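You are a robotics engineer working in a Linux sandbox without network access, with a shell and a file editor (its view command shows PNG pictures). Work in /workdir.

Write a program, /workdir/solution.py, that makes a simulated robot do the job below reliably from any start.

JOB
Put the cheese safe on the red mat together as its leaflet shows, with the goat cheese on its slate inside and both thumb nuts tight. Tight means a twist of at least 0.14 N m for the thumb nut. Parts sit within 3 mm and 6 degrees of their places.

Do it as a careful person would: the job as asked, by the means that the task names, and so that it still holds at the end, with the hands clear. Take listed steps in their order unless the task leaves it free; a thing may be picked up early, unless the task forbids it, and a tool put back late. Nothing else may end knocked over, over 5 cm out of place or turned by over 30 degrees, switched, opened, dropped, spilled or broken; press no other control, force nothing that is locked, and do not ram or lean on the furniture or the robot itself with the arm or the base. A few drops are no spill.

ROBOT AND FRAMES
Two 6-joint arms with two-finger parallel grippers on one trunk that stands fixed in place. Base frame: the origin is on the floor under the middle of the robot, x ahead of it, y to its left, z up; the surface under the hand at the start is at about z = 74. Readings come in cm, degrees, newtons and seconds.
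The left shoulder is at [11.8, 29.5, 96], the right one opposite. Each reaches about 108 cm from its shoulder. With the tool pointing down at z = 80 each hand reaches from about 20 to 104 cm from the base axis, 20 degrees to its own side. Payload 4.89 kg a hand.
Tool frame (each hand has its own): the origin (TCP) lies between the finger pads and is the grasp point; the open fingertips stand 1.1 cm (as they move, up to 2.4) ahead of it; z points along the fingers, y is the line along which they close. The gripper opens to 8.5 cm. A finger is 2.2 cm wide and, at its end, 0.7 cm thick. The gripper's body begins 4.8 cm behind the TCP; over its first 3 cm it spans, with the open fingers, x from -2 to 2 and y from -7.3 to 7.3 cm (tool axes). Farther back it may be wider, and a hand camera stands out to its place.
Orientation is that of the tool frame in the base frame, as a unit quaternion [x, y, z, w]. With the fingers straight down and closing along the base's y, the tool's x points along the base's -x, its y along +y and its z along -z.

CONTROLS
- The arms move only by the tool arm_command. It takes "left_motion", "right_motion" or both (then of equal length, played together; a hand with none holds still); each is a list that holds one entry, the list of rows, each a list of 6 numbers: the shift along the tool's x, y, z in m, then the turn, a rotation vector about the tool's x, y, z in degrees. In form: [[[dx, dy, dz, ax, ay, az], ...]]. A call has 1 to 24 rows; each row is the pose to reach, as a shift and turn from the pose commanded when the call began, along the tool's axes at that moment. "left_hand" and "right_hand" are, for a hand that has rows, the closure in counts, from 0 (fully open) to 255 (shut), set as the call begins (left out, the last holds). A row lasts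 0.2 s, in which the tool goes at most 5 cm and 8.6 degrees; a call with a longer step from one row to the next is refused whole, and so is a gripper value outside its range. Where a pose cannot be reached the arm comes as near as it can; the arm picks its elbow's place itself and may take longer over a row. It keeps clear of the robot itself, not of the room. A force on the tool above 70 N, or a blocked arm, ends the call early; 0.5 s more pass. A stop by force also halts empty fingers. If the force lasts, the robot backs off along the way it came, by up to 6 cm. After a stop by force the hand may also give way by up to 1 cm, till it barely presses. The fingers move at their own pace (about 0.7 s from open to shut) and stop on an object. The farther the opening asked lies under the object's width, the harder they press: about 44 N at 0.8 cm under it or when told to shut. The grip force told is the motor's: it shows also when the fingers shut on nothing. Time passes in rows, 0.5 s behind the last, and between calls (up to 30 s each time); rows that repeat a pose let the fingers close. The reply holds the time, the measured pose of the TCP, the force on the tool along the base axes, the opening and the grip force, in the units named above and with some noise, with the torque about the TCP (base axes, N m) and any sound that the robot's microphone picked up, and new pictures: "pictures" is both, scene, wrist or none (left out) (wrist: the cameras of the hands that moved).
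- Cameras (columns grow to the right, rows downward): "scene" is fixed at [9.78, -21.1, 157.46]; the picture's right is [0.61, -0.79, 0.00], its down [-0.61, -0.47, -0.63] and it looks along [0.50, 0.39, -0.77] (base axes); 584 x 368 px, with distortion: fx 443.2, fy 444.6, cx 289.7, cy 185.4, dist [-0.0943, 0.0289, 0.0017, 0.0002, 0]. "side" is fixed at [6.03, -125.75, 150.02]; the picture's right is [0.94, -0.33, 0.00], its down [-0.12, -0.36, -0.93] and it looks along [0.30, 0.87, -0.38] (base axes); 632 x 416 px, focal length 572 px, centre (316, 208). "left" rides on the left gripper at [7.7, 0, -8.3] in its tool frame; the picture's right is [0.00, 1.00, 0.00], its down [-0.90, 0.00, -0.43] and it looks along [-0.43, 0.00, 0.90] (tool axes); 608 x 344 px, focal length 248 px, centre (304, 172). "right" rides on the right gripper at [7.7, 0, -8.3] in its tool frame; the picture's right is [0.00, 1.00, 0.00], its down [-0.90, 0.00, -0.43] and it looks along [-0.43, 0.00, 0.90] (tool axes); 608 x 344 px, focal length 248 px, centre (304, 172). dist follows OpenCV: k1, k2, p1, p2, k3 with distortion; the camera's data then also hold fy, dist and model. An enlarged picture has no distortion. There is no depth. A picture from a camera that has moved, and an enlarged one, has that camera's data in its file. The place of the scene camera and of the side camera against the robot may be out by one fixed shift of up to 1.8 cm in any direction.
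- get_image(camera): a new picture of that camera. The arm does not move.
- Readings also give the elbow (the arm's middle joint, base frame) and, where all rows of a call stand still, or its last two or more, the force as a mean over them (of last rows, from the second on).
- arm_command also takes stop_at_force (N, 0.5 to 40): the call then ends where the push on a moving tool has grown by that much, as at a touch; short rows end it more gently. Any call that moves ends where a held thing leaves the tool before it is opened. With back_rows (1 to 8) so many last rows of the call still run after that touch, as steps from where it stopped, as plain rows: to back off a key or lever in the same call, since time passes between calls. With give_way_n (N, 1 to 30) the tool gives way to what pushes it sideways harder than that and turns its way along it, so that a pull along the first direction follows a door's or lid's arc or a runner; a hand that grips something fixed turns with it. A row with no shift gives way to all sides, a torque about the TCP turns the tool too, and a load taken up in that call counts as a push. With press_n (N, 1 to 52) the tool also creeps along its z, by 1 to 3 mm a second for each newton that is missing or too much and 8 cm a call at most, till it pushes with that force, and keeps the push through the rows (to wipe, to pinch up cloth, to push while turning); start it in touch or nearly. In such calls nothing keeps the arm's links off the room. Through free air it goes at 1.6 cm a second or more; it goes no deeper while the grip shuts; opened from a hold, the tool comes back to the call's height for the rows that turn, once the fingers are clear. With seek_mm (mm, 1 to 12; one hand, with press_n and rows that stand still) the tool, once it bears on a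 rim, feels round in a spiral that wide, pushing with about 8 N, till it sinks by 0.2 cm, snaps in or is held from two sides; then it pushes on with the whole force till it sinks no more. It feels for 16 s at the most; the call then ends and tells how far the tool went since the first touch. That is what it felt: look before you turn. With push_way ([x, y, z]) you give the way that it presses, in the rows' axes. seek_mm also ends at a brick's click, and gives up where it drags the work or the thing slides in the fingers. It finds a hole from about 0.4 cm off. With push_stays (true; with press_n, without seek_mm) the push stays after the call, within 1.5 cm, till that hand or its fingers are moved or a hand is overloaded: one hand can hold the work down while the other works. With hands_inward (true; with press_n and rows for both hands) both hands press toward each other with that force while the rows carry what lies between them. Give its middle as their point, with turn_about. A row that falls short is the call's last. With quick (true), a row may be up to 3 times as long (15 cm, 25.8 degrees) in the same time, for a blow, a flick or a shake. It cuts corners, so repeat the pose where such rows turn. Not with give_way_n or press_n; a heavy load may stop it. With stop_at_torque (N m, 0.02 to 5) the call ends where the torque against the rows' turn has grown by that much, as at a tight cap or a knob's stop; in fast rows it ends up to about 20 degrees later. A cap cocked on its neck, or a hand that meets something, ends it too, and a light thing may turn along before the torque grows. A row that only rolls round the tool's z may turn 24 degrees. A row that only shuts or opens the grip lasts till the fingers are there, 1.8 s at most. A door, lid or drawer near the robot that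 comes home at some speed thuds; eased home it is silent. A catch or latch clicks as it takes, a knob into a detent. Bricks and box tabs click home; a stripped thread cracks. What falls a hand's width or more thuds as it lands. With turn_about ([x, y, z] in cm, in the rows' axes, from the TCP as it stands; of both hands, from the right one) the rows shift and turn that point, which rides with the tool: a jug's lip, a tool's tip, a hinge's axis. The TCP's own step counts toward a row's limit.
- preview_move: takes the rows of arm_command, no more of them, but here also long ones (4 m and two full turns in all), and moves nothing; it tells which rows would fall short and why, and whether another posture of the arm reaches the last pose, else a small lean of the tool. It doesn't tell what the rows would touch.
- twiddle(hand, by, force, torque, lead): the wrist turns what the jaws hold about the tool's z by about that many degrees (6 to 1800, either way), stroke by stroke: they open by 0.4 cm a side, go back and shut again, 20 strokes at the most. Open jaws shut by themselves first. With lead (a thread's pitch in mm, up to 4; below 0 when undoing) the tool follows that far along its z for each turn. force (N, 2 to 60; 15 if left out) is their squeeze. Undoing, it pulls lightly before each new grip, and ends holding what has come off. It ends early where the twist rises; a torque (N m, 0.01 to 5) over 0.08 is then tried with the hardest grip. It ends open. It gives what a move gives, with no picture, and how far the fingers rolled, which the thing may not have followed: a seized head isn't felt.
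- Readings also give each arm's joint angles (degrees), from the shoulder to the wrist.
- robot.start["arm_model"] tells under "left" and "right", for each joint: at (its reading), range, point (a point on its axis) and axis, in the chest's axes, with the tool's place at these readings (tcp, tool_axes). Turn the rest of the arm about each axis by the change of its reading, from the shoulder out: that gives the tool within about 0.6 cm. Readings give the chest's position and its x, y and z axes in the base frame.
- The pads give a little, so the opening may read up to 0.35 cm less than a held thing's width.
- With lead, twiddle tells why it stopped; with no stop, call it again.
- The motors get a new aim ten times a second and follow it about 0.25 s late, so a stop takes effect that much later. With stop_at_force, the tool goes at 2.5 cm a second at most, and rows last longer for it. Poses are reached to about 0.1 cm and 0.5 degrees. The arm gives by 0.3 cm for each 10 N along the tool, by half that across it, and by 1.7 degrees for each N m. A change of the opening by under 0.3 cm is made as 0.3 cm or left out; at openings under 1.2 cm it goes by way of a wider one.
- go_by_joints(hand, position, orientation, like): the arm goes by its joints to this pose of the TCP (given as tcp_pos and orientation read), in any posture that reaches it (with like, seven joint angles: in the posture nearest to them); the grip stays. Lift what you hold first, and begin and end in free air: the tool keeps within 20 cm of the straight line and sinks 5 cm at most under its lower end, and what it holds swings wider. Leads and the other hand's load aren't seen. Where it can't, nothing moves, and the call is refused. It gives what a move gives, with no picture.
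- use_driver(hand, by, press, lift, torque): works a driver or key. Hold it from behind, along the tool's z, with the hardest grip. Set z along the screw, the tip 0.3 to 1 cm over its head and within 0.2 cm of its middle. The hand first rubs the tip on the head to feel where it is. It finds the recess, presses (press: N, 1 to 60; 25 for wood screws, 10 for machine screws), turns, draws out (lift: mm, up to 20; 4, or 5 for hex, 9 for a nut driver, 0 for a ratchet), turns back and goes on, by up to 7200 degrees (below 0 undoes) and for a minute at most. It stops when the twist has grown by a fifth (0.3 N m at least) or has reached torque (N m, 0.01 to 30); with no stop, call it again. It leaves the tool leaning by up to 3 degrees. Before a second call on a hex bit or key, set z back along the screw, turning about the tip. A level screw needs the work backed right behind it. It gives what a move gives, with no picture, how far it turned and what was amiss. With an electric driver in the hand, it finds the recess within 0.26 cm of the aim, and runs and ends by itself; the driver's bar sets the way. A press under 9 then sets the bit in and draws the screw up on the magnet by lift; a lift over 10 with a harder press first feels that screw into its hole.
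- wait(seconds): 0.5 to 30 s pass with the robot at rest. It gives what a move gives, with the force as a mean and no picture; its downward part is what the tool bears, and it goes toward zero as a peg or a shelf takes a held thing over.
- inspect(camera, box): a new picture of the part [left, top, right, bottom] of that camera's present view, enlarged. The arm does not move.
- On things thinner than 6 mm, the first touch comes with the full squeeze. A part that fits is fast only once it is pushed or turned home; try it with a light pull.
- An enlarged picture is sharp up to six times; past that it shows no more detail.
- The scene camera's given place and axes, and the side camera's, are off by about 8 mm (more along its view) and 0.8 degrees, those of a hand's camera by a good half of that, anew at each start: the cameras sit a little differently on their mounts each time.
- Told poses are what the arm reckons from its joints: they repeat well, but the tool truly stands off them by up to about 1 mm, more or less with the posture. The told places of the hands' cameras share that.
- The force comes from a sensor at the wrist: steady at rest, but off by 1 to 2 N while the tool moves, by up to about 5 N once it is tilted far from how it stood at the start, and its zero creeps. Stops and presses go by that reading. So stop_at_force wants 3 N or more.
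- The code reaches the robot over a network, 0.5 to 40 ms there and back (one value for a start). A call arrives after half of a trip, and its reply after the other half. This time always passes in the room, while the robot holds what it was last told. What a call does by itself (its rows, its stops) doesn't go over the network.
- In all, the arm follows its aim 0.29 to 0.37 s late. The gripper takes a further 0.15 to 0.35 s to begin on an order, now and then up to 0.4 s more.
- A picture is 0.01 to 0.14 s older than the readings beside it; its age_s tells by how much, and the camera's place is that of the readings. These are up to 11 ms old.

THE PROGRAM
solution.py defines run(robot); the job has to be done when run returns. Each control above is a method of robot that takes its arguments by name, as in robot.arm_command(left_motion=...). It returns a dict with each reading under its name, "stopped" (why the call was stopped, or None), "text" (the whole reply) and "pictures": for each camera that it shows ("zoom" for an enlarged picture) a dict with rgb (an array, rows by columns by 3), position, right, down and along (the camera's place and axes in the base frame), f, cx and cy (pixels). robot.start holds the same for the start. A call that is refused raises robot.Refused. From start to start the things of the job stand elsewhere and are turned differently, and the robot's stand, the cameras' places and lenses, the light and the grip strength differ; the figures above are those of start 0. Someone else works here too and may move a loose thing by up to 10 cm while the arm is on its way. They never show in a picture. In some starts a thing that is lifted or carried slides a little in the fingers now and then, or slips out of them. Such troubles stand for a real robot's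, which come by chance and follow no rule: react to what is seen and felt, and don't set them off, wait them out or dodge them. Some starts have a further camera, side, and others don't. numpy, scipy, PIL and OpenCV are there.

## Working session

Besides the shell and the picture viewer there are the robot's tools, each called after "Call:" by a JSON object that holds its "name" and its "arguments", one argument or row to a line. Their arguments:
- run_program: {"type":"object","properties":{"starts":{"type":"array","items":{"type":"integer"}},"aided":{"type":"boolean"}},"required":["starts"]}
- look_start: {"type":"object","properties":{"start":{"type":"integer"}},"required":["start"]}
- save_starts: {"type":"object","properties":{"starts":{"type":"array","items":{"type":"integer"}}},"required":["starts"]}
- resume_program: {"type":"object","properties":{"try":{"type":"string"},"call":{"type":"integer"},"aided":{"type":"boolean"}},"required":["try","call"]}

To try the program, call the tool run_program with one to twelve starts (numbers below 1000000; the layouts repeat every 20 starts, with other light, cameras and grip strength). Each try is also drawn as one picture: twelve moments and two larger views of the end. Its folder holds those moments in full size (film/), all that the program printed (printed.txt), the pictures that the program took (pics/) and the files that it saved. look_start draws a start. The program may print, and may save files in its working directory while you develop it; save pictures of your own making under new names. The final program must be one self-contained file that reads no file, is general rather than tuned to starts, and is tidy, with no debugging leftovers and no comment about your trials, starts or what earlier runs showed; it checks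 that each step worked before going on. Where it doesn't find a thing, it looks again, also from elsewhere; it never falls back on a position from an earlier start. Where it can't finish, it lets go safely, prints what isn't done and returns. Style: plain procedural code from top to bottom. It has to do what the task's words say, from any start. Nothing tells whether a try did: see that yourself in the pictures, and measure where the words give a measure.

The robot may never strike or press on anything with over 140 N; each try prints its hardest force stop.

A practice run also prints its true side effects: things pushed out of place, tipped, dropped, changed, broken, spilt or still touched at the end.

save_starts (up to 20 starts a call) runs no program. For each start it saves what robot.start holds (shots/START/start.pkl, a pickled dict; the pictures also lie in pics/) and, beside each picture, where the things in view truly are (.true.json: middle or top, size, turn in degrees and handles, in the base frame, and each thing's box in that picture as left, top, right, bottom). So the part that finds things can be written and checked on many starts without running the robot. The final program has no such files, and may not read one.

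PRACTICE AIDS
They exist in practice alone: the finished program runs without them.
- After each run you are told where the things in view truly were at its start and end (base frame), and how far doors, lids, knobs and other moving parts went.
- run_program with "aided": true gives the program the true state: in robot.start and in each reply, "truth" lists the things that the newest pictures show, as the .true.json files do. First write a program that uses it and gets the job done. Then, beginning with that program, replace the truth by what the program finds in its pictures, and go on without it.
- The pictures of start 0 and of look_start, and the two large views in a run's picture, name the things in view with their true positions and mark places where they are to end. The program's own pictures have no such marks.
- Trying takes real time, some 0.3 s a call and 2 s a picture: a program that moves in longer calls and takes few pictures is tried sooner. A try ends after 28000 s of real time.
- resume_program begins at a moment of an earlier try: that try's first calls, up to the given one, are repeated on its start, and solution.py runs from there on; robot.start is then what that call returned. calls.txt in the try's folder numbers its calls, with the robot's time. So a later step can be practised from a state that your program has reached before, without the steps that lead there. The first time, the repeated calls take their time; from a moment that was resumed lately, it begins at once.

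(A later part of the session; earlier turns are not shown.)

View /tmp/sc0.png

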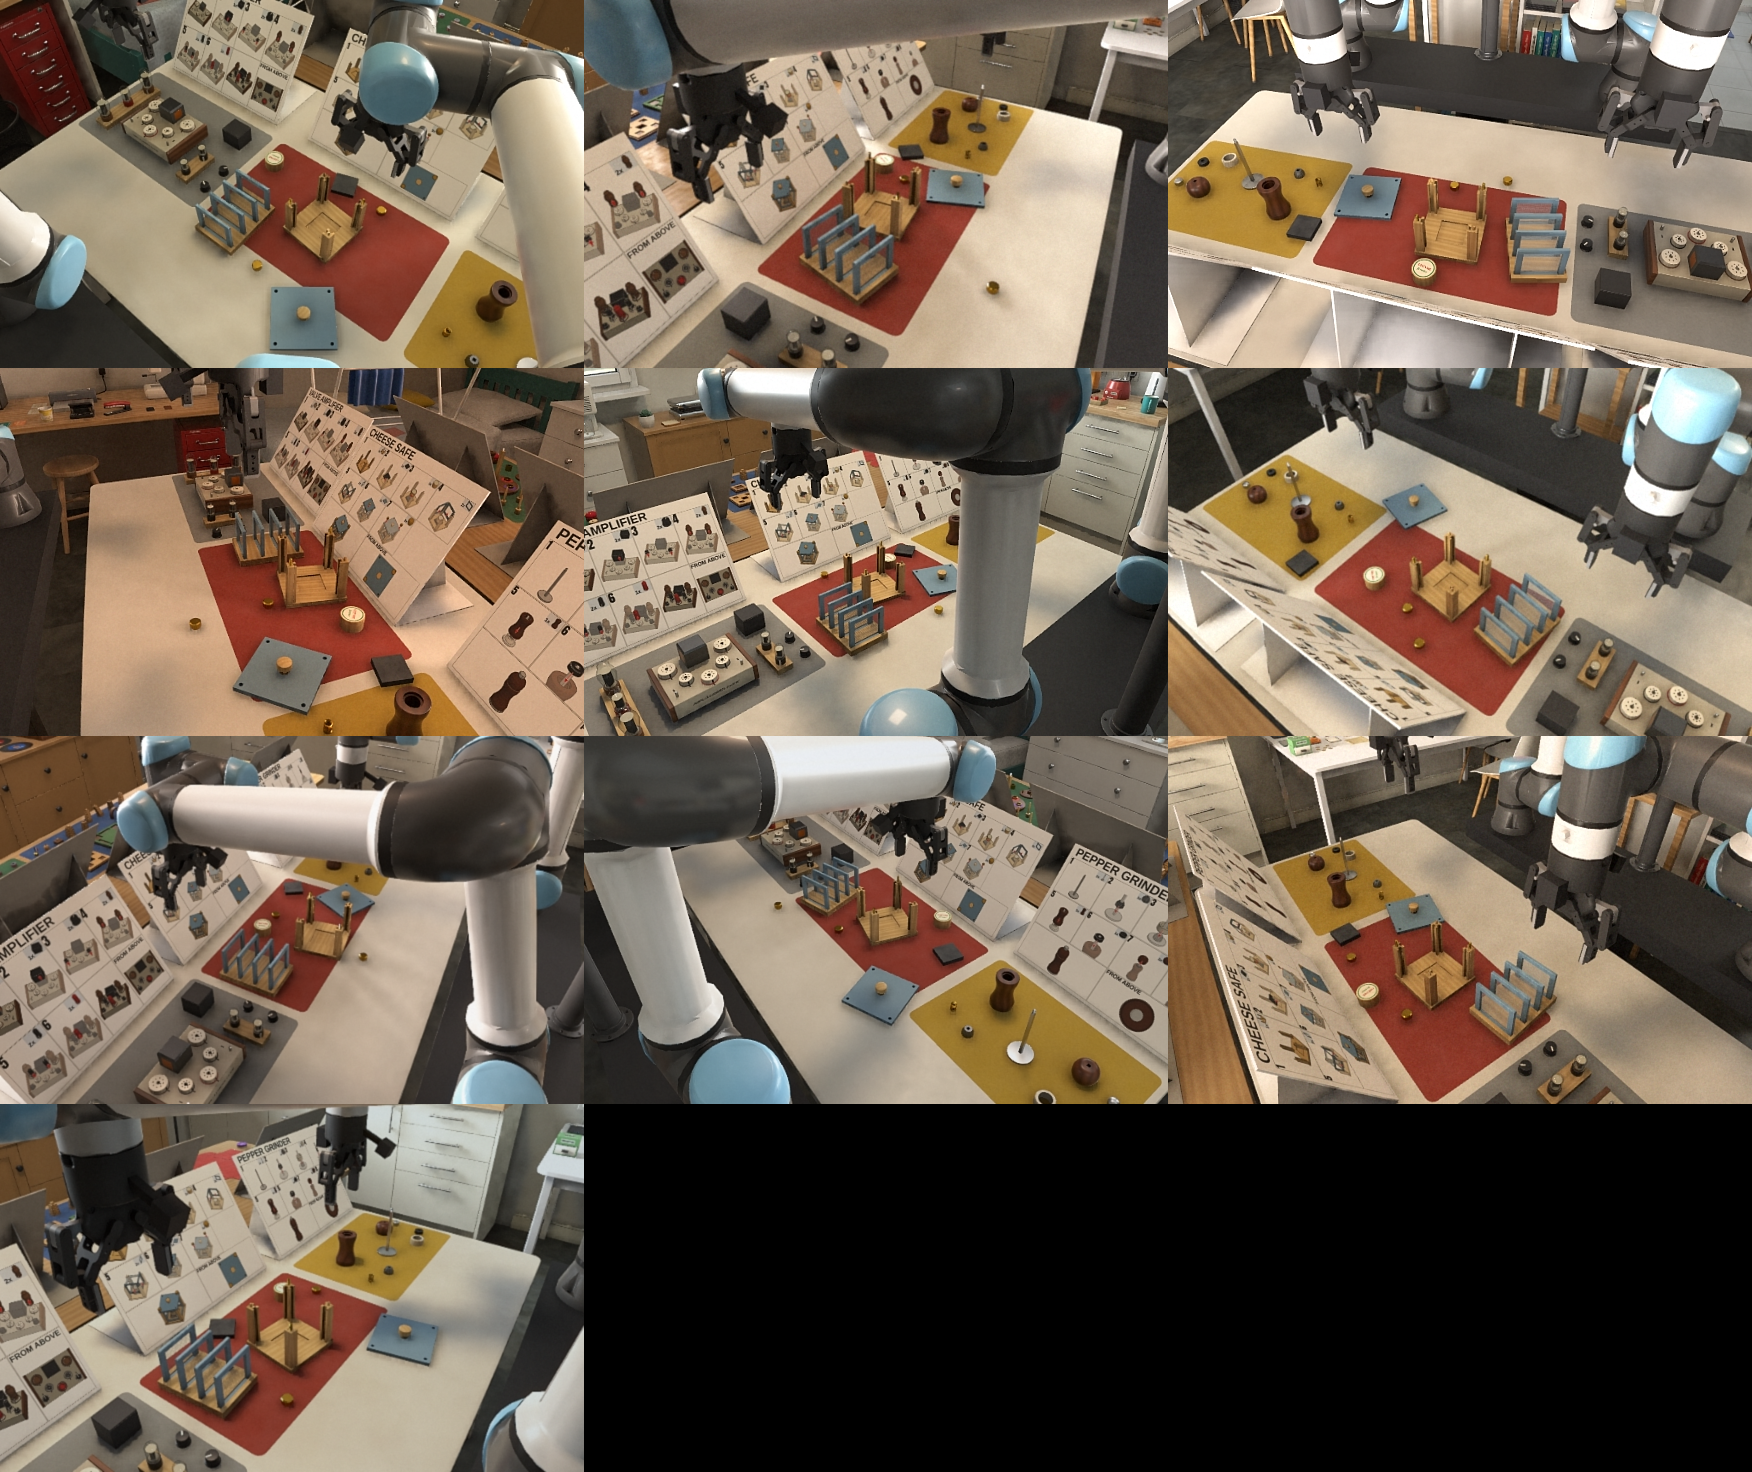

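View /tmp/sc1.png

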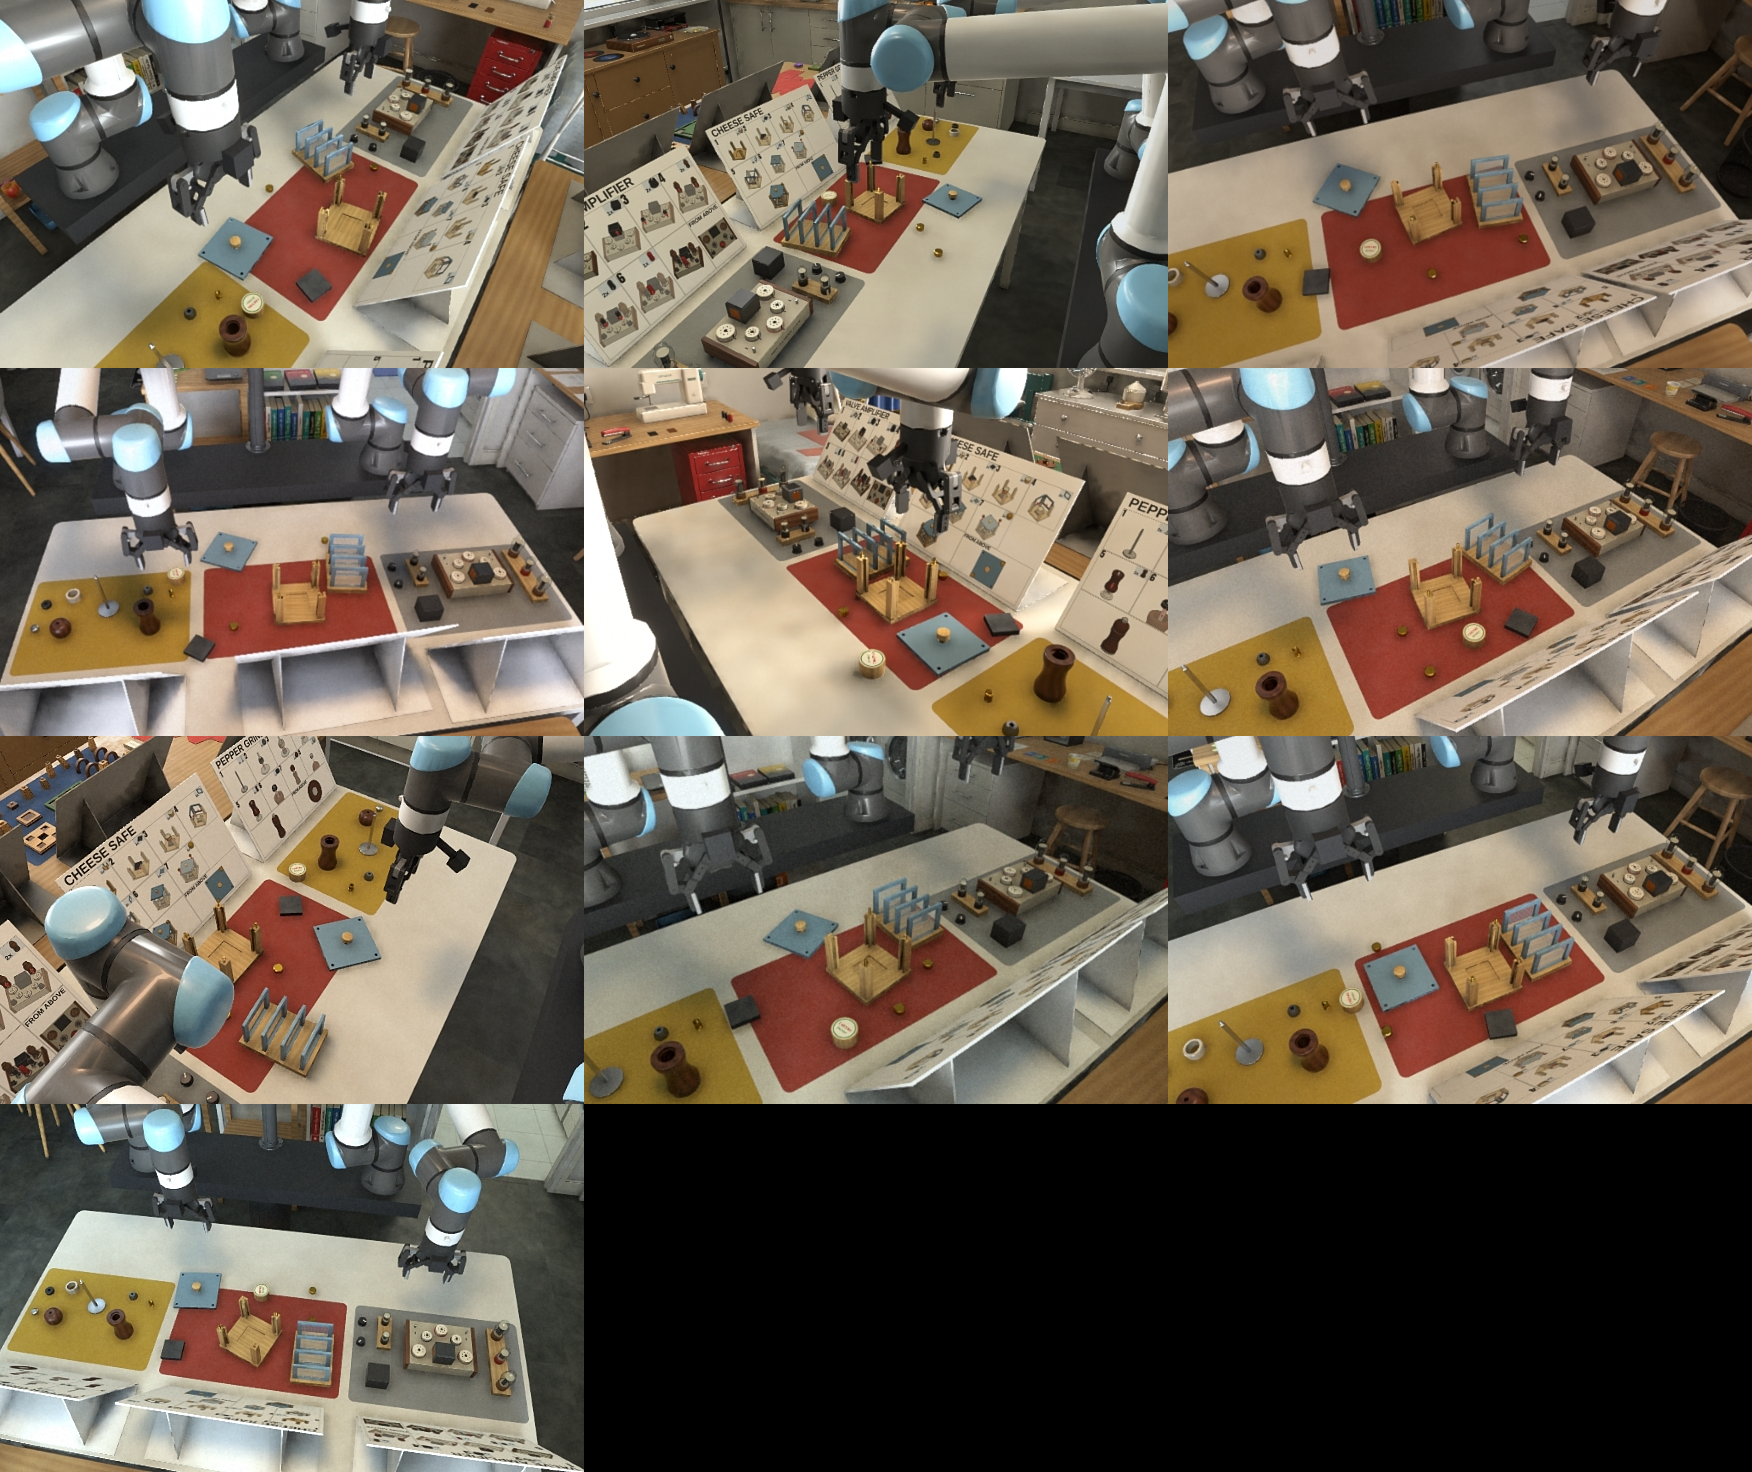

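```bash
mkdir -p /workdir/dev; cd /workdir; cat > dev/lib0.py <<'E'
import numpy as np, cv2, pickle
from scipy.spatial.transform import Rotation as Rot, Slerp
S={}
def init(robot):
    S['r']=robot; S['last']=robot.start
    for h in('left','right'):
        S[h]=meas(h)
def meas(h,r=None):
    r=r or S['last']
    return np.array(r[h+'_tcp_pos'],float),Rot.from_quat(r[h+'_orientation']).as_matrix()
def down(yaw=0,pitch=0):
    return Rot.from_euler('z',yaw,degrees=True).as_matrix()@Rot.from_euler('y',-pitch,degrees=True).as_matrix()@np.diag([-1.,1,-1])
def move(h,p,R=None,step=4.0,ang=8.0,hold=0,**kw):
    p0,R0=S[h]; p=np.array(p,float); R=R0 if R is None else R
    rv=Rot.from_matrix(R0.T@R).as_rotvec(degrees=True)
    n=max(1,int(np.ceil(max(np.linalg.norm(p-p0)/step,np.linalg.norm(rv)/ang))))
    poses=[(p0+(p-p0)*i/n,R0@Rot.from_rotvec(rv*i/n,degrees=True).as_matrix()) for i in range(1,n+1)]+[(p,R)]*hold
    while poses:
        part,poses=poses[:24],poses[24:]
        p0,R0=S[h]
        rows=[[*map(float,R0.T@(q-p0)/100),*map(float,Rot.from_matrix(R0.T@Q).as_rotvec(degrees=True))] for q,Q in part]
        k=dict(kw)
        if poses: k.pop('pictures',None)
        r=S['r'].arm_command(**{h+'_motion':[rows]},**k); S['last']=r
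        S[h]=part[-1]
        if r['stopped']:
            print('STOP',r['stopped']); S[h]=meas(h); break
    return r
def save(name,pic):
    cv2.imwrite(name+'.png',pic['rgb'][:,:,::-1]); pickle.dump(pic,open(name+'.pkl','wb'))
def proj(c,P):
    d=np.asarray(P,float)-c['position']
    z=d@c['along']
    return np.stack([c['cx']+c['f']*(d@c['right'])/z,c['cy']+c['f']*(d@c['down'])/z],-1)
def zoom(cam,c,P,rad):
    u=proj(c,P); z=(np.asarray(P)-c['position'])@c['along']; k=rad*c['f']/z
    H,W=c['rgb'].shape[:2]
    box=[int(max(0,u[0]-k)),int(max(0,u[1]-k)),int(min(W,u[0]+k)),int(min(H,u[1]+k))]
    r=S['r'].inspect(camera=cam,box=box)
    return r['pictures']['zoom']
E
cat dev/lib0.py > solution.py; cat >> solution.py <<'E'
def run(robot):
    init(robot)
    print([m for m in dir(robot) if not m.startswith('_')])
    r=move('right',[62,2,108],down(0,30),hold=2,pictures='wrist')
    print(r['text']); print(r.keys())
    c=r['pictures']['right']; save('leaf',c)
    for i,b in enumerate([[130,20,480,250],[130,30,305,140],[300,30,475,140],[130,110,305,220],[300,110,475,220],[130,180,305,290],[300,180,475,290]]):
        r=robot.inspect(camera='right',box=b); z=r['pictures']['zoom']; print(z['rgb'].shape,{k:v for k,v in z.items() if k!='rgb'}); save(f'leaf{i}',z)
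    print(r['text'])
    r=move('right',[60,4.6,100],down(0,0),hold=2,pictures='wrist')
    c=r['pictures']['right']; save('frame',c); save('framez',zoom('right',c,[59.1,4.6,80],10))
    r=move('right',[67,4.6,92],down(0,-25),hold=2,pictures='wrist')
    c=r['pictures']['right']; save('frame2',c); save('frame2z',zoom('right',c,[59.1,4.6,80],10))
    r=move('right',[42,-4.3,92],down(0,0),hold=2,pictures='wrist')
    c=r['pictures']['right']; save('roof',c); save('roofz',zoom('right',c,[39.5,-4.3,75],9))
    r=move('right',[42.5,8,88],down(0,0),hold=2,pictures='wrist')
    c=r['pictures']['right']; save('nut',c); save('nutz',zoom('right',c,[42.5,10,75],3))
    r=move('right',[42.5,8,98],down(0,0))
    r=move('right',[40,21.6,95],down(0,0),hold=2,pictures='wrist')
    c=r['pictures']['right']; save('rack',c); save('rackz',zoom('right',c,[48,21.6,79],10))
    print(r['text'])
E
```

```text
(no output)
```

Call:
{"name": "run_program", "arguments": {
  "starts": [0],
  "aided": true
}}

```text
start 0: the program ran to its end; ended at 14 s after 19 calls; force stops 0; side effects: none; picture: runs/002_start0/film.png
truly, at the start (base frame, cm): cheese safe frame middle [59.1, 4.6, 79.7], turned -97.0 degrees; cheese slate middle [72.5, 7.5, 74.6], turned 19.0 degrees; goat cheese box middle [67.3, 25.4, 75.4], turned 100.0 degrees; gauze panel middle [42.4, 21.6, 78.7], turned -90.0 degrees; gauze panel middle [46.6, 21.6, 78.7], turned -90.0 degrees; gauze panel middle [50.8, 21.6, 78.7], turned -90.0 degrees; gauze panel middle [55.0, 21.6, 78.7], turned -90.0 degrees; cheese safe roof middle [39.5, -4.3, 75.6], turned -142.0 degrees; thumb nut middle [42.5, 10.0, 74.8], turned 132.0 degrees; thumb nut middle [71.2, -3.4, 74.8], turned 21.0 degrees; small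 valve middle [51.0, 40.0, 77.7], turned -125.0 degrees; small valve middle [57.0, 40.0, 77.7], turned -40.0 degrees; valve amplifier middle [57.5, 55.0, 78.3], turned -90.0 degrees; short valve holder middle [54.0, 40.0, 74.8], turned -90.0 degrees; control knob middle [51.0, 33.7, 74.9], turned -30.0 degrees; transformer cover middle [68.0, 38.5, 76.3], turned -90.0 degrees
truly, at the end (base frame, cm): cheese safe frame middle [59.1, 4.6, 79.7], turned -97.0 degrees; cheese slate middle [72.5, 7.5, 74.6], turned 19.0 degrees; goat cheese box middle [67.3, 25.4, 75.4], turned 100.0 degrees; gauze panel middle [42.4, 21.6, 78.7], turned -90.0 degrees; gauze panel middle [46.6, 21.6, 78.7], turned -90.0 degrees; gauze panel middle [50.8, 21.6, 78.7], turned -90.0 degrees; gauze panel middle [55.0, 21.6, 78.7], turned -90.0 degrees; cheese safe roof middle [39.5, -4.3, 75.6], turned -142.0 degrees; thumb nut middle [42.5, 10.0, 74.8], turned 132.0 degrees; thumb nut middle [71.2, -3.4, 74.8], turned 21.0 degrees; panel holder middle [48.7, 21.6, 74.8], turned -90.0 degrees; control knob middle [51.0, 33.7, 74.9], turned -30.0 degrees; small valve middle [51.0, 40.0, 77.7], turned -125.0 degrees; control knob middle [57.5, 33.7, 74.9], turned -130.0 degrees; small valve middle [57.0, 40.0, 77.7], turned -40.0 degrees; short valve holder middle [54.0, 40.0, 74.8], turned -90.0 degrees
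': array([0.568 , 0.0024, 0.823 ]), 'along': array([ 0.823 , -0.0013, -0.568 ]), 'f': 371.7, 'cx': 302.5, 'cy': 227.3, 'age_s': 0.046}
(344, 608, 3) {'position': array([ 51.18,   1.87, 111.44]), 'right': array([-3.0e-04,  1.0e+00, -2.7e-03]), 'down': array([0.5679, 0.0024, 0.823 ]), 'along': array([ 0.823 , -0.0012, -0.5679]), 'f': 777.1, 'cx': 574.5, 'cy': 444.1, 'age_s': 0.043}
(344, 608, 3) {'position': array([ 51.18,   1.87, 111.45]), 'right': array([-3.0e-04,  1.0e+00, -2.7e-03]), 'down': array([0.5679, 0.0023, 0.8231]), 'along': array([ 0.8231, -0.0012, -0.5679]), 'f': 777.1, 'cx': 42.9, 'cy': 444.1, 'age_s': 0.03}
(344, 608, 3) {'position': array([ 51.18,   1.87, 111.45]), 'right': array([-3.0e-04,  1.0e+00, -2.7e-03]), 'down': array([0.5679, 0.0023, 0.8231]), 'along': array([ 0.8231, -0.0012, -0.5679]), 'f': 777.1, 'cx': 574.5, 'cy': 193.9, 'age_s': 0.026}
(344, 608, 3) {'position': array([ 51.18,   1.87, 111.45]), 'right': array([-3.0e-04,  1.0e+00, -2.7e-03]), 'down': array([0.5678, 0.0023, 0.8231]), 'along': array([ 0.8231, -0.0012, -0.5678]), 'f': 777.1, 'cx': 42.9, 'cy': 193.9, 'age_s': 0.046}
(344, 608, 3) {'position': array([ 51.18,   1.87, 111.45]), 'right': array([-3.0e-04,  1.0e+00, -2.7e-03]), 'down': array([0.5678, 0.0023, 0.8231]), 'along': array([ 0.8231, -0.0012, -0.5678]), 'f': 777.1, 'cx': 574.5, 'cy': -25.0, 'age_s': 0.043}
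(344, 608, 3) {'position': array([ 51.18,   1.87, 111.45]), 'right': array([-3.0e-04,  1.0e+00, -2.7e-03]), 'down': array([0.5678, 0.0023, 0.8231]), 'along': array([ 0.8231, -0.0012, -0.5678]), 'f': 777.1, 'cx': 42.9, 'cy': -25.0, 'age_s': 0.03}
3.13 times; it has an f, cx and cy of its own
time: 13.8
left_tcp_pos: [51.31, 48.51, 107.66]
left_orientation: [-0.002, 1.0, 0.0, 0.0]
left_contact_force: [0.1, 0.0, -0.5]
left_mean force: [0.03, 0.04, -0.44]
left_ft_torque: [0.0, 0.0, 0.0]
left_opening: 8.53
left_gripper_force: 0.0
left_joint angles: [-25.2, -6.6, 0.0, 106.0, 99.4, 90.0, -25.0]
left_elbow: [1.81, 39.3, 138.21]
right_tcp_pos: [39.99, 21.58, 94.94]
right_orientation: [-0.001, 1.0, 0.0, 0.0]
right_contact_force: [-0.3, -0.7, 0.3]
right_mean force: [-0.31, 0.59, 0.27]
right_ft_torque: [0.1, -0.04, 0.01]
right_opening: 8.53
right_gripper_force: 0.0
right_joint angles: [51.2, 33.7, 0.0, 74.4, 108.1, 90.0, 51.0]
right_elbow: [20.3, -23.19, 131.3]
right joints allow a turn about the tool's z of: [120.0, -220.0]
chest position: [0.0, 0.02, 96.02]
chest axes: [[1.0, 0.0, 0.0], [0.0, 1.0, 0.0], [0.0, 0.0, 1.0]]
```

```bash
cd /workdir; ls -R runs | head -100; head -c 3000 runs/002_start0/printed.txt; cat runs/002_start0/calls.txt | cut -c1-200
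```

```text
runs:
002_start0

runs/002_start0:
calls.txt
film
film.png
frame.pkl
frame.png
frame2.pkl
frame2.png
frame2z.pkl
frame2z.png
framez.pkl
framez.png
leaf.pkl
leaf.png
leaf0.pkl
leaf0.png
leaf1.pkl
leaf1.png
leaf2.pkl
leaf2.png
leaf3.pkl
leaf3.png
leaf4.pkl
leaf4.png
leaf5.pkl
leaf5.png
leaf6.pkl
leaf6.png
nut.pkl
nut.png
nutz.pkl
nutz.png
pics
printed.txt
rack.pkl
rack.png
rackz.pkl
rackz.png
roof.pkl
roof.png
roofz.pkl
roofz.png
solution.py

runs/002_start0/film:
00_0s.png
01_0s.png
02_6s.png
03_6s.png
04_6s.png
05_6s.png
06_12s.png
07_12s.png
08_12s.png
09_12s.png
10_14s.png
11_14s.png

runs/002_start0/pics:
000_left.json
000_left.png
000_right.json
000_right.png
000_scene.json
000_scene.png
000_side.json
000_side.png
001_right.json
001_right.png
002_zoom.json
002_zoom.png
003_zoom.json
003_zoom.png
004_zoom.json
004_zoom.png
005_zoom.json
005_zoom.png
006_zoom.json
006_zoom.png
007_zoom.json
007_zoom.png
008_zoom.json
008_zoom.png
009_right.json
009_right.png
010_zoom.json
010_zoom.png
011_right.json
011_right.png
013_zoom.json
013_zoom.png
014_right.json
014_right.png
015_zoom.json
015_zoom.png
016_right.json
016_right.png
['Refused', 'start']
time: 2.0
left_tcp_pos: [51.32, 48.49, 107.66]
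left_orientation: [-0.002, 1.0, 0.0, 0.0]
left_contact_force: [0.2, 0.1, -0.1]
left_mean force: [0.16, 0.06, 0.03]
left_ft_torque: [-0.02, 0.03, 0.0]
left_opening: 8.53
left_gripper_force: 0.0
left_joint angles: [-25.2, -6.6, 0.0, 106.0, 99.4, 90.0, -25.0]
left_elbow: [1.79, 39.29, 138.18]
right_tcp_pos: [62.01, 1.96, 108.01]
right_orientation: [0.0, 0.966, -0.001, 0.258]
right_contact_force: [-1.8, -1.0, 1.7]
right_mean force: [-1.05, -0.51, 2.3]
right_ft_torque: [0.05, -0.12, 0.05]
right_opening: 8.53
right_gripper_force: 0.0
right_joint angles: [32.6, 19.6, 0.0, 87.3, 132.7, 105.7, 29.0]
right_elbow: [17.61, -33.69, 136.0]
right joints allow a turn about the tool's z of: [140.0, -200.0]
chest position: [0.0, 0.02, 96.02]
chest axes: [[1.0, 0.0, 0.0], [0.0, 1.0, 0.0], [0.0, 0.0, 1.0]]
dict_keys(['stopped', 'text', 'time', 'left_tcp_pos', 'left_orientation', 'left_contact_force', 'left_mean force', 'left_ft_torque', 'left_opening', 'left_gripper_force', 'left_joint angles', 'left_elbow', 'right_tcp_pos', 'right_orientation', 'right_contact_force', 'right_mean force', 'right_ft_torque', 'right_opening', 'right_gripper_force', 'right_joint angles', 'right_elbow', "right joints allow a turn about the tool's z of", 'chest position', 'chest axes', 'truth', 'pictures'])
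(344, 608, 3) {'position': array([ 51.18,   1.87, 111.44]), 'right': array([-3.0e-04,  1.0e+00, -2.7e-03]), 'down': array([0.568 , 0.0024, 0.823 ]), 'along': array([ 0.823 , -0.0013, -0.568 ]), 'f': 371.7, 'cx': 302.5, 'cy': 227.3, 'age_s': 0.046}
(344, 608, 3) {'position': array([ 51.18,   1.87, 111.44]), 'right': array([-3.0e-04,  1.0e+00, -2.7e-03]), 'down': array([0.5679, 0.0024, 0.823 ]), 'along': array([ 0.823 , -0.0012, -0.5679]), 'f': 777.1, 'cx': 574.5, 'cy': 444.1, 'age_s': 0.043}
(344, 608, 3) {'position': array([ 51.18,   1.87, 111.45]), 'right': array([-3.0e-04,  1.0e+00, -2.7e-03]), 'down': array([0.5679, 0.0023, 0.8231]), 'along': array([ 0.8231, -0.0012, -0.5679]), 'f': 777.1, 'cx': 42.9, 'cy': 444.1, 'age_s': 0.03}
(344, 608, 3) {'position': array([ 51.18,   1.87, 111.45]), 'right': array([-3.0e-04,  1.0e+00, -2.7e-03]), 'down': array([0.5679, 0.0023, 0.8231]), 'along': array([ 0.8231, -0.0012, -0.5679]), 'f': 777.1, 'cx': 574.5, 'cy': 193.9, 'age_s': 0.026}
(344, 608, 3) {'position': array([ 51.18,   1.87, 111.45]), 'right': array([-3.0e-04,  1.0e+00, -2.7e-03]), 'down': array([0.5678, 0.0023, 0.8231]), 'along': array([ 0.8231, -0.0012, -0.5678]), 'f': 777.1, 'cx': 42.9, 'cy': 193.9, 'age_s': 0.046}
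(344, 608, 3) {'position': array([ 51.18,   1.87, 111.45]), 'right': array([-3.0e-04,  1.0e+00, -2.7e-03]), 'down': array([0.5678, 0.0023, 0.8231]), 'along': array([ 0.8231, -0.0012, -0.5678]), 'f': 777.1, 'cx': 574.5, 'cy': -25.0, 'age_s': 0.043}
(344, 608, 3) {'position': array([ 51.18,   1.87, 111.45]), 'right': array([-3.0e-04,  1.0e+00, -2.7e-03]), 'down': array([0.5678, 0.0023, 0.8231]), 'along': arr1 2.0 s arm_command
2 2.0 s inspect
3 2.0 s inspect
4 2.0 s inspect
5 2.1 s inspect
6 2.1 s inspect
7 2.1 s inspect
8 2.1 s inspect
9 4.1 s arm_command
10 4.1 s inspect
11 6.0 s arm_command
12 6.1 s inspect
13 8.6 s arm_command
14 8.6 s inspect
15 10.6 s arm_command
16 10.6 s inspect
17 11.9 s arm_command
18 13.8 s arm_command
19 13.9 s inspect
```

View /workdir/runs/002_start0/leaf.png

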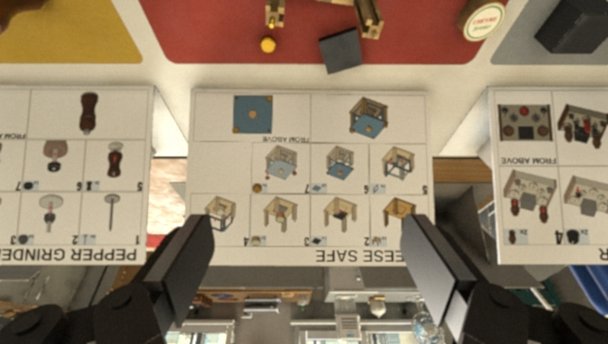

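```bash
cd /workdir; cat > dev/mont.py <<'E'
import sys,cv2,numpy as np
out=sys.argv[1]; cols=int(sys.argv[2]); fs=sys.argv[3:]
ims=[cv2.imread(f) for f in fs]
h=max(i.shape[0] for i in ims); w=max(i.shape[1] for i in ims)
rows=(len(ims)+cols-1)//cols
M=np.zeros((rows*h,cols*w,3),np.uint8)
for k,i in enumerate(ims): M[k//cols*h:k//cols*h+i.shape[0],k%cols*w:k%cols*w+i.shape[1]]=i
cv2.imwrite(out,M)
E
cd runs/002_start0; python3 ../../dev/mont.py /tmp/m.png 2 leaf[1-6].png;  python3 ../../dev/mont.py /tmp/m2.png 2 frame.png framez.png frame2.png frame2z.png roof.png roofz.png nut.png nutz.png rack.png rackz.png
```

```text
(no output)
```

View /tmp/m.png

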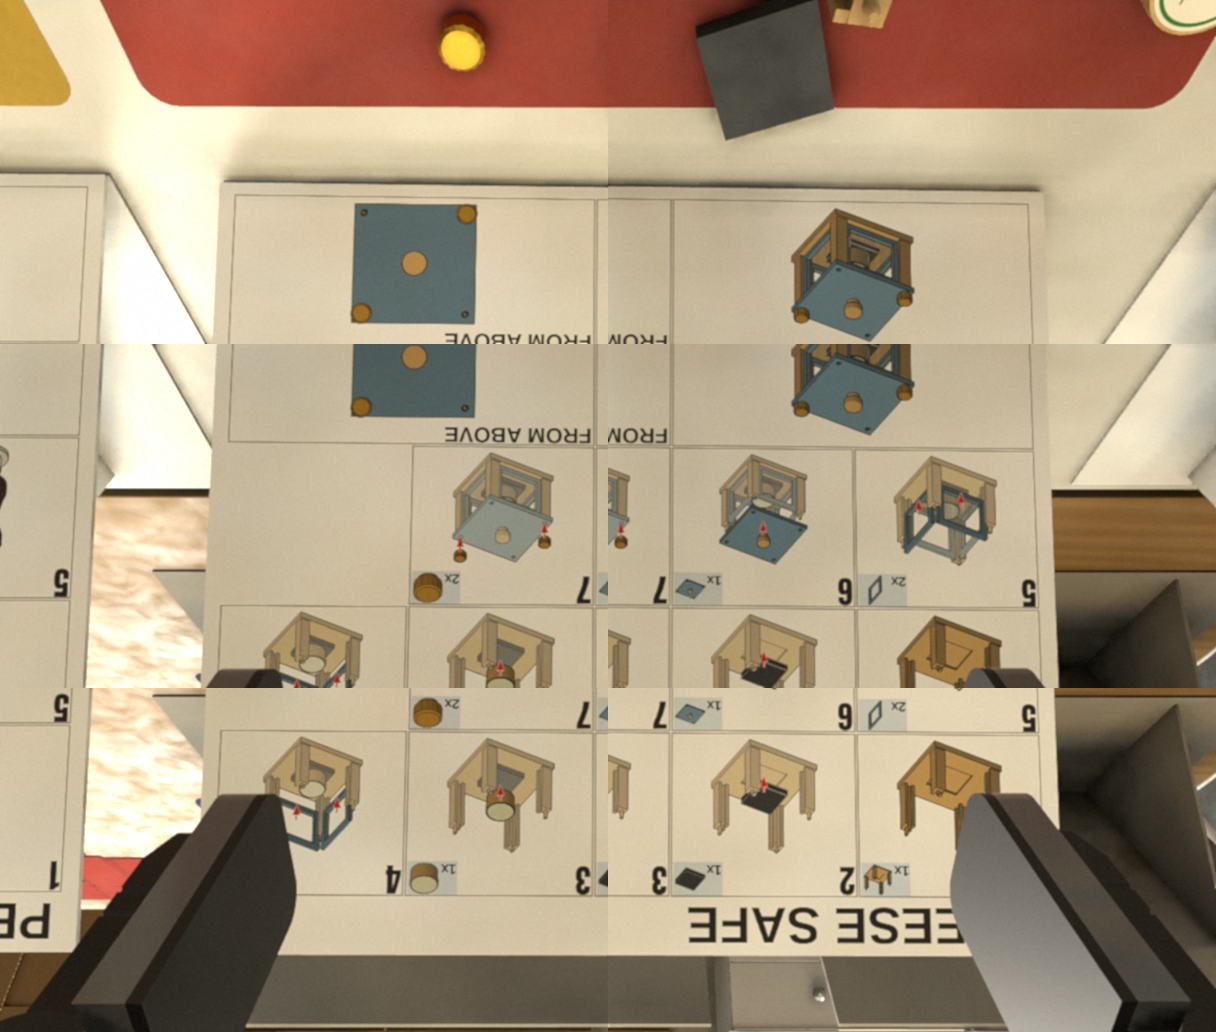

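View /tmp/m2.png

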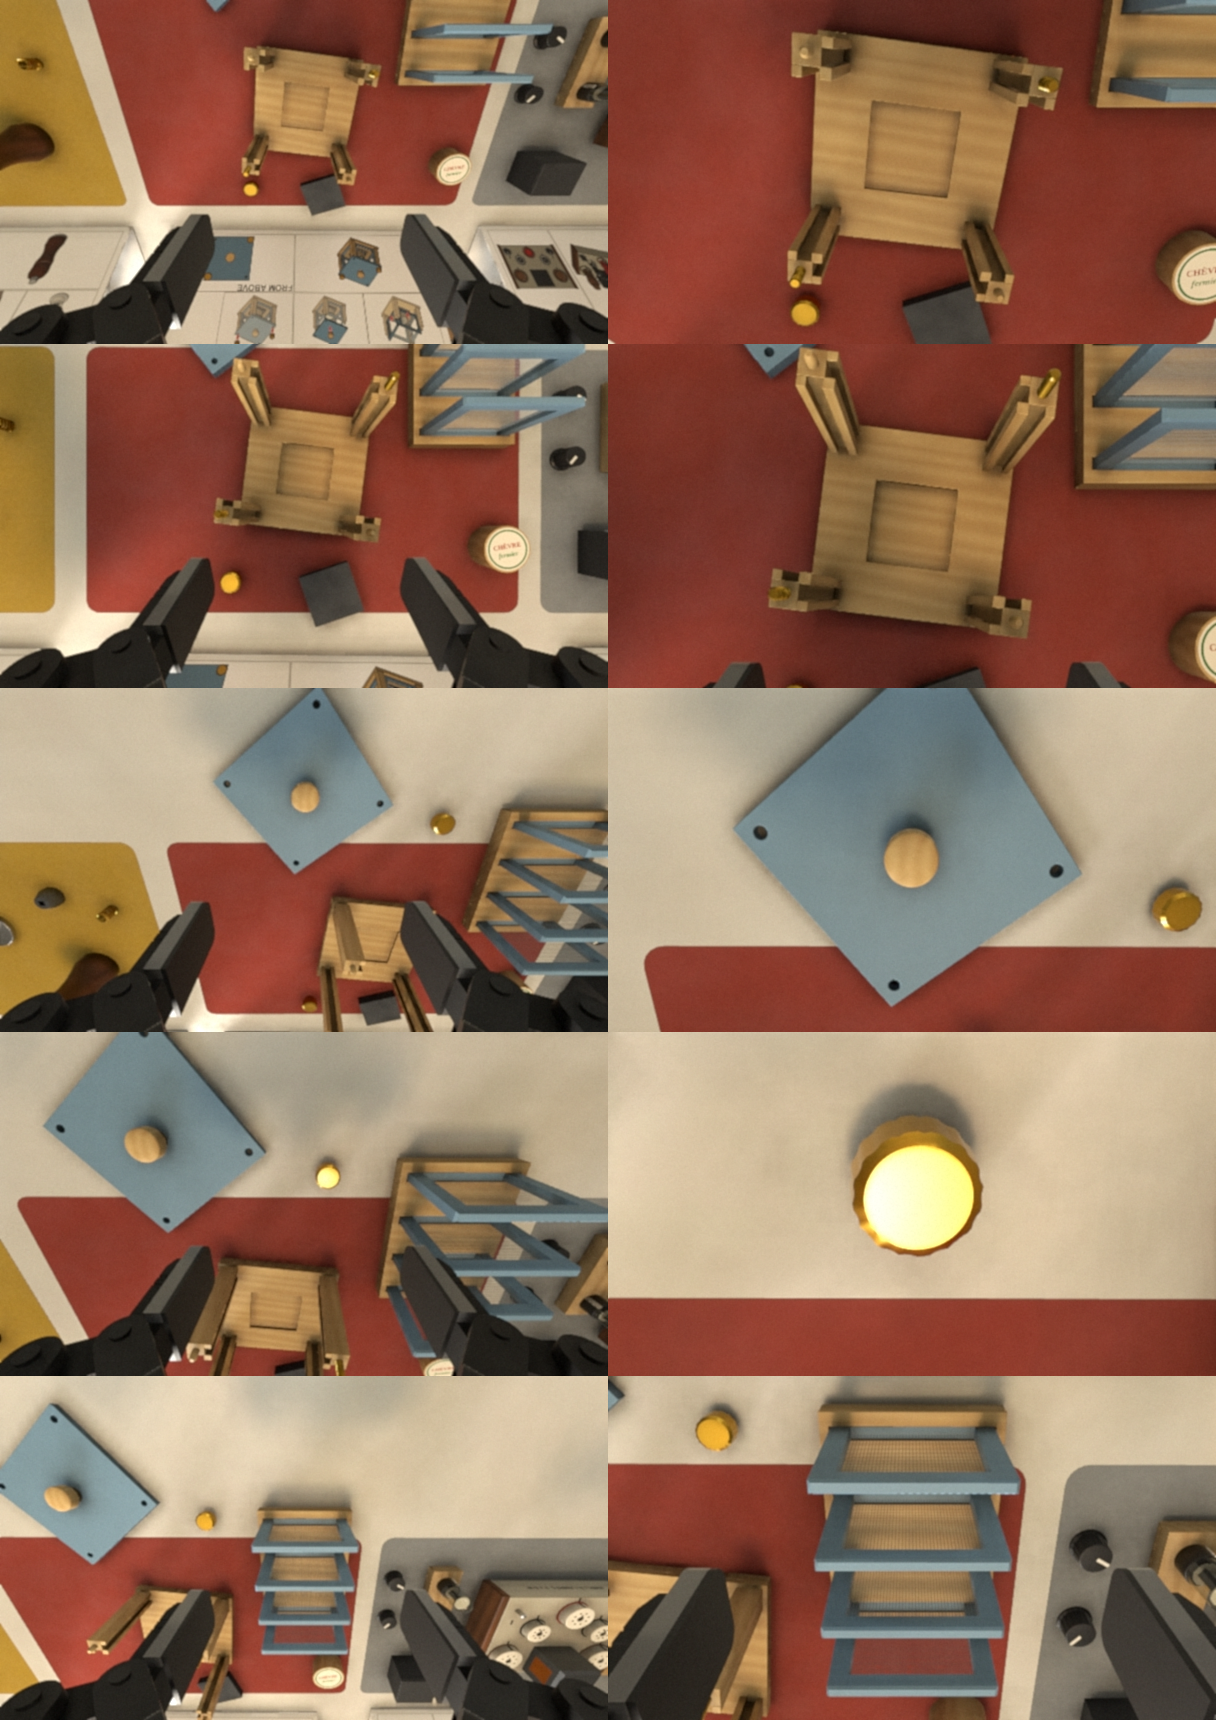

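```bash
cd /workdir; cat dev/lib0.py > solution.py; cat >> solution.py <<'E'
def aim(h,P,dist,yaw,tilt):
    # camera looks at P from dist, its axis tilted from the vertical by tilt
    R=down(yaw,tilt-25.54)
    ax=R@np.array([-0.4311,0,0.9023]); C=np.array(P)-ax*dist
    return C-R@np.array([7.7,0,-8.3]),R
def run(robot):
    init(robot)
    r=move('right',[62,2,108],down(0,30),hold=2,pictures='wrist',right_hand=255)
    r=move('right',[66,2,106],down(0,22),hold=2,pictures='wrist')
    c=r['pictures']['right']; save('leaf',c)
    r=move('right',[62,2,108],down(0,30),hold=2,right_hand=0)
    r=move('right',[62,2,108],down(0,30),hold=4,pictures='wrist')
    for i,(u,v) in enumerate([(220,215),(280,215),(338,215),(396,165),(338,165),(280,165),(365,115),(252,115)]):
        r=robot.inspect(camera='right',box=[u-50,v-28,u+50,v+28]); z=r['pictures']['zoom']; save(f'leaf{i}',z)
    F=np.array([59.1,4.6,0]); Rz=Rot.from_euler('z',-7,degrees=True).as_matrix()
    k=0
    for sx,sy in [(-1,1),(-1,-1)]:
        P=F+Rz@np.array([5.4*sx,5.4*sy,84.2])
        for yaw,tilt in [(-7,0),(-7,25),(-7+90*-sy,35)]:
            p,R=aim('right',P,17,yaw,tilt)
            move('right',p+[0,0,3],R); r=move('right',p,R,hold=3,pictures='wrist'); c=r['pictures']['right']
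            save(f'post{k}',zoom('right',c,P,2.0)); save(f'postw{k}',c); k+=1
            move('right',p+[0,0,3],R)
E
```

```text
(no output)
```

Call:
{"name": "run_program", "arguments": {
  "starts": [0],
  "aided": true
}}

```text
start 0: the program ran to its end; ended at 36 s after 36 calls; force stops 0; side effects: none; picture: runs/003_start0/film.png
truly, at the start (base frame, cm): cheese safe frame middle [59.1, 4.6, 79.7], turned -97.0 degrees; cheese slate middle [72.5, 7.5, 74.6], turned 19.0 degrees; goat cheese box middle [67.3, 25.4, 75.4], turned 100.0 degrees; gauze panel middle [42.4, 21.6, 78.7], turned -90.0 degrees; gauze panel middle [46.6, 21.6, 78.7], turned -90.0 degrees; gauze panel middle [50.8, 21.6, 78.7], turned -90.0 degrees; gauze panel middle [55.0, 21.6, 78.7], turned -90.0 degrees; cheese safe roof middle [39.5, -4.3, 75.6], turned -142.0 degrees; thumb nut middle [42.5, 10.0, 74.8], turned 132.0 degrees; thumb nut middle [71.2, -3.4, 74.8], turned 21.0 degrees; small valve middle [51.0, 40.0, 77.7], turned -125.0 degrees; small valve middle [57.0, 40.0, 77.7], turned -40.0 degrees; valve amplifier middle [57.5, 55.0, 78.3], turned -90.0 degrees; short valve holder middle [54.0, 40.0, 74.8], turned -90.0 degrees; control knob middle [51.0, 33.7, 74.9], turned -30.0 degrees; transformer cover middle [68.0, 38.5, 76.3], turned -90.0 degrees
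truly, at the end (base frame, cm): cheese safe frame middle [59.1, 4.6, 79.7], turned -97.0 degrees; cheese slate middle [72.5, 7.5, 74.6], turned 19.0 degrees; goat cheese box middle [67.3, 25.4, 75.4], turned 100.0 degrees; gauze panel middle [42.4, 21.6, 78.7], turned -90.0 degrees; gauze panel middle [46.6, 21.6, 78.7], turned -90.0 degrees; gauze panel middle [50.8, 21.6, 78.7], turned -90.0 degrees; gauze panel middle [55.0, 21.6, 78.7], turned -90.0 degrees; cheese safe roof middle [39.5, -4.3, 75.6], turned -142.0 degrees; thumb nut middle [42.5, 10.0, 74.8], turned 132.0 degrees; thumb nut middle [71.2, -3.4, 74.8], turned 21.0 degrees; panel holder middle [48.7, 21.6, 74.8], turned -90.0 degrees; small valve middle [51.0, 40.0, 77.7], turned -125.0 degrees; small valve middle [57.0, 40.0, 77.7], turned -40.0 degrees; valve amplifier middle [57.5, 55.0, 78.3], turned -90.0 degrees; grinder spring middle [54.0, -28.5, 75.0], turned -90.0 degrees; short valve holder middle [54.0, 40.0, 74.8], turned -90.0 degrees
```

```bash
cd /workdir/runs/003_start0; python3 - <<'E'
import cv2
for i in range(8):
    im=cv2.imread(f'leaf{i}.png'); cv2.imwrite(f'/tmp/l{i}.png',im[::-1,::-1])
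E
python3 ../../dev/mont.py /tmp/m.png 2 /tmp/l[0-7].png;  python3 ../../dev/mont.py /tmp/m2.png 2 post0.png post3.png post1.png post4.png post2.png post5.png leaf.png postw0.png
```

```text
(no output)
```

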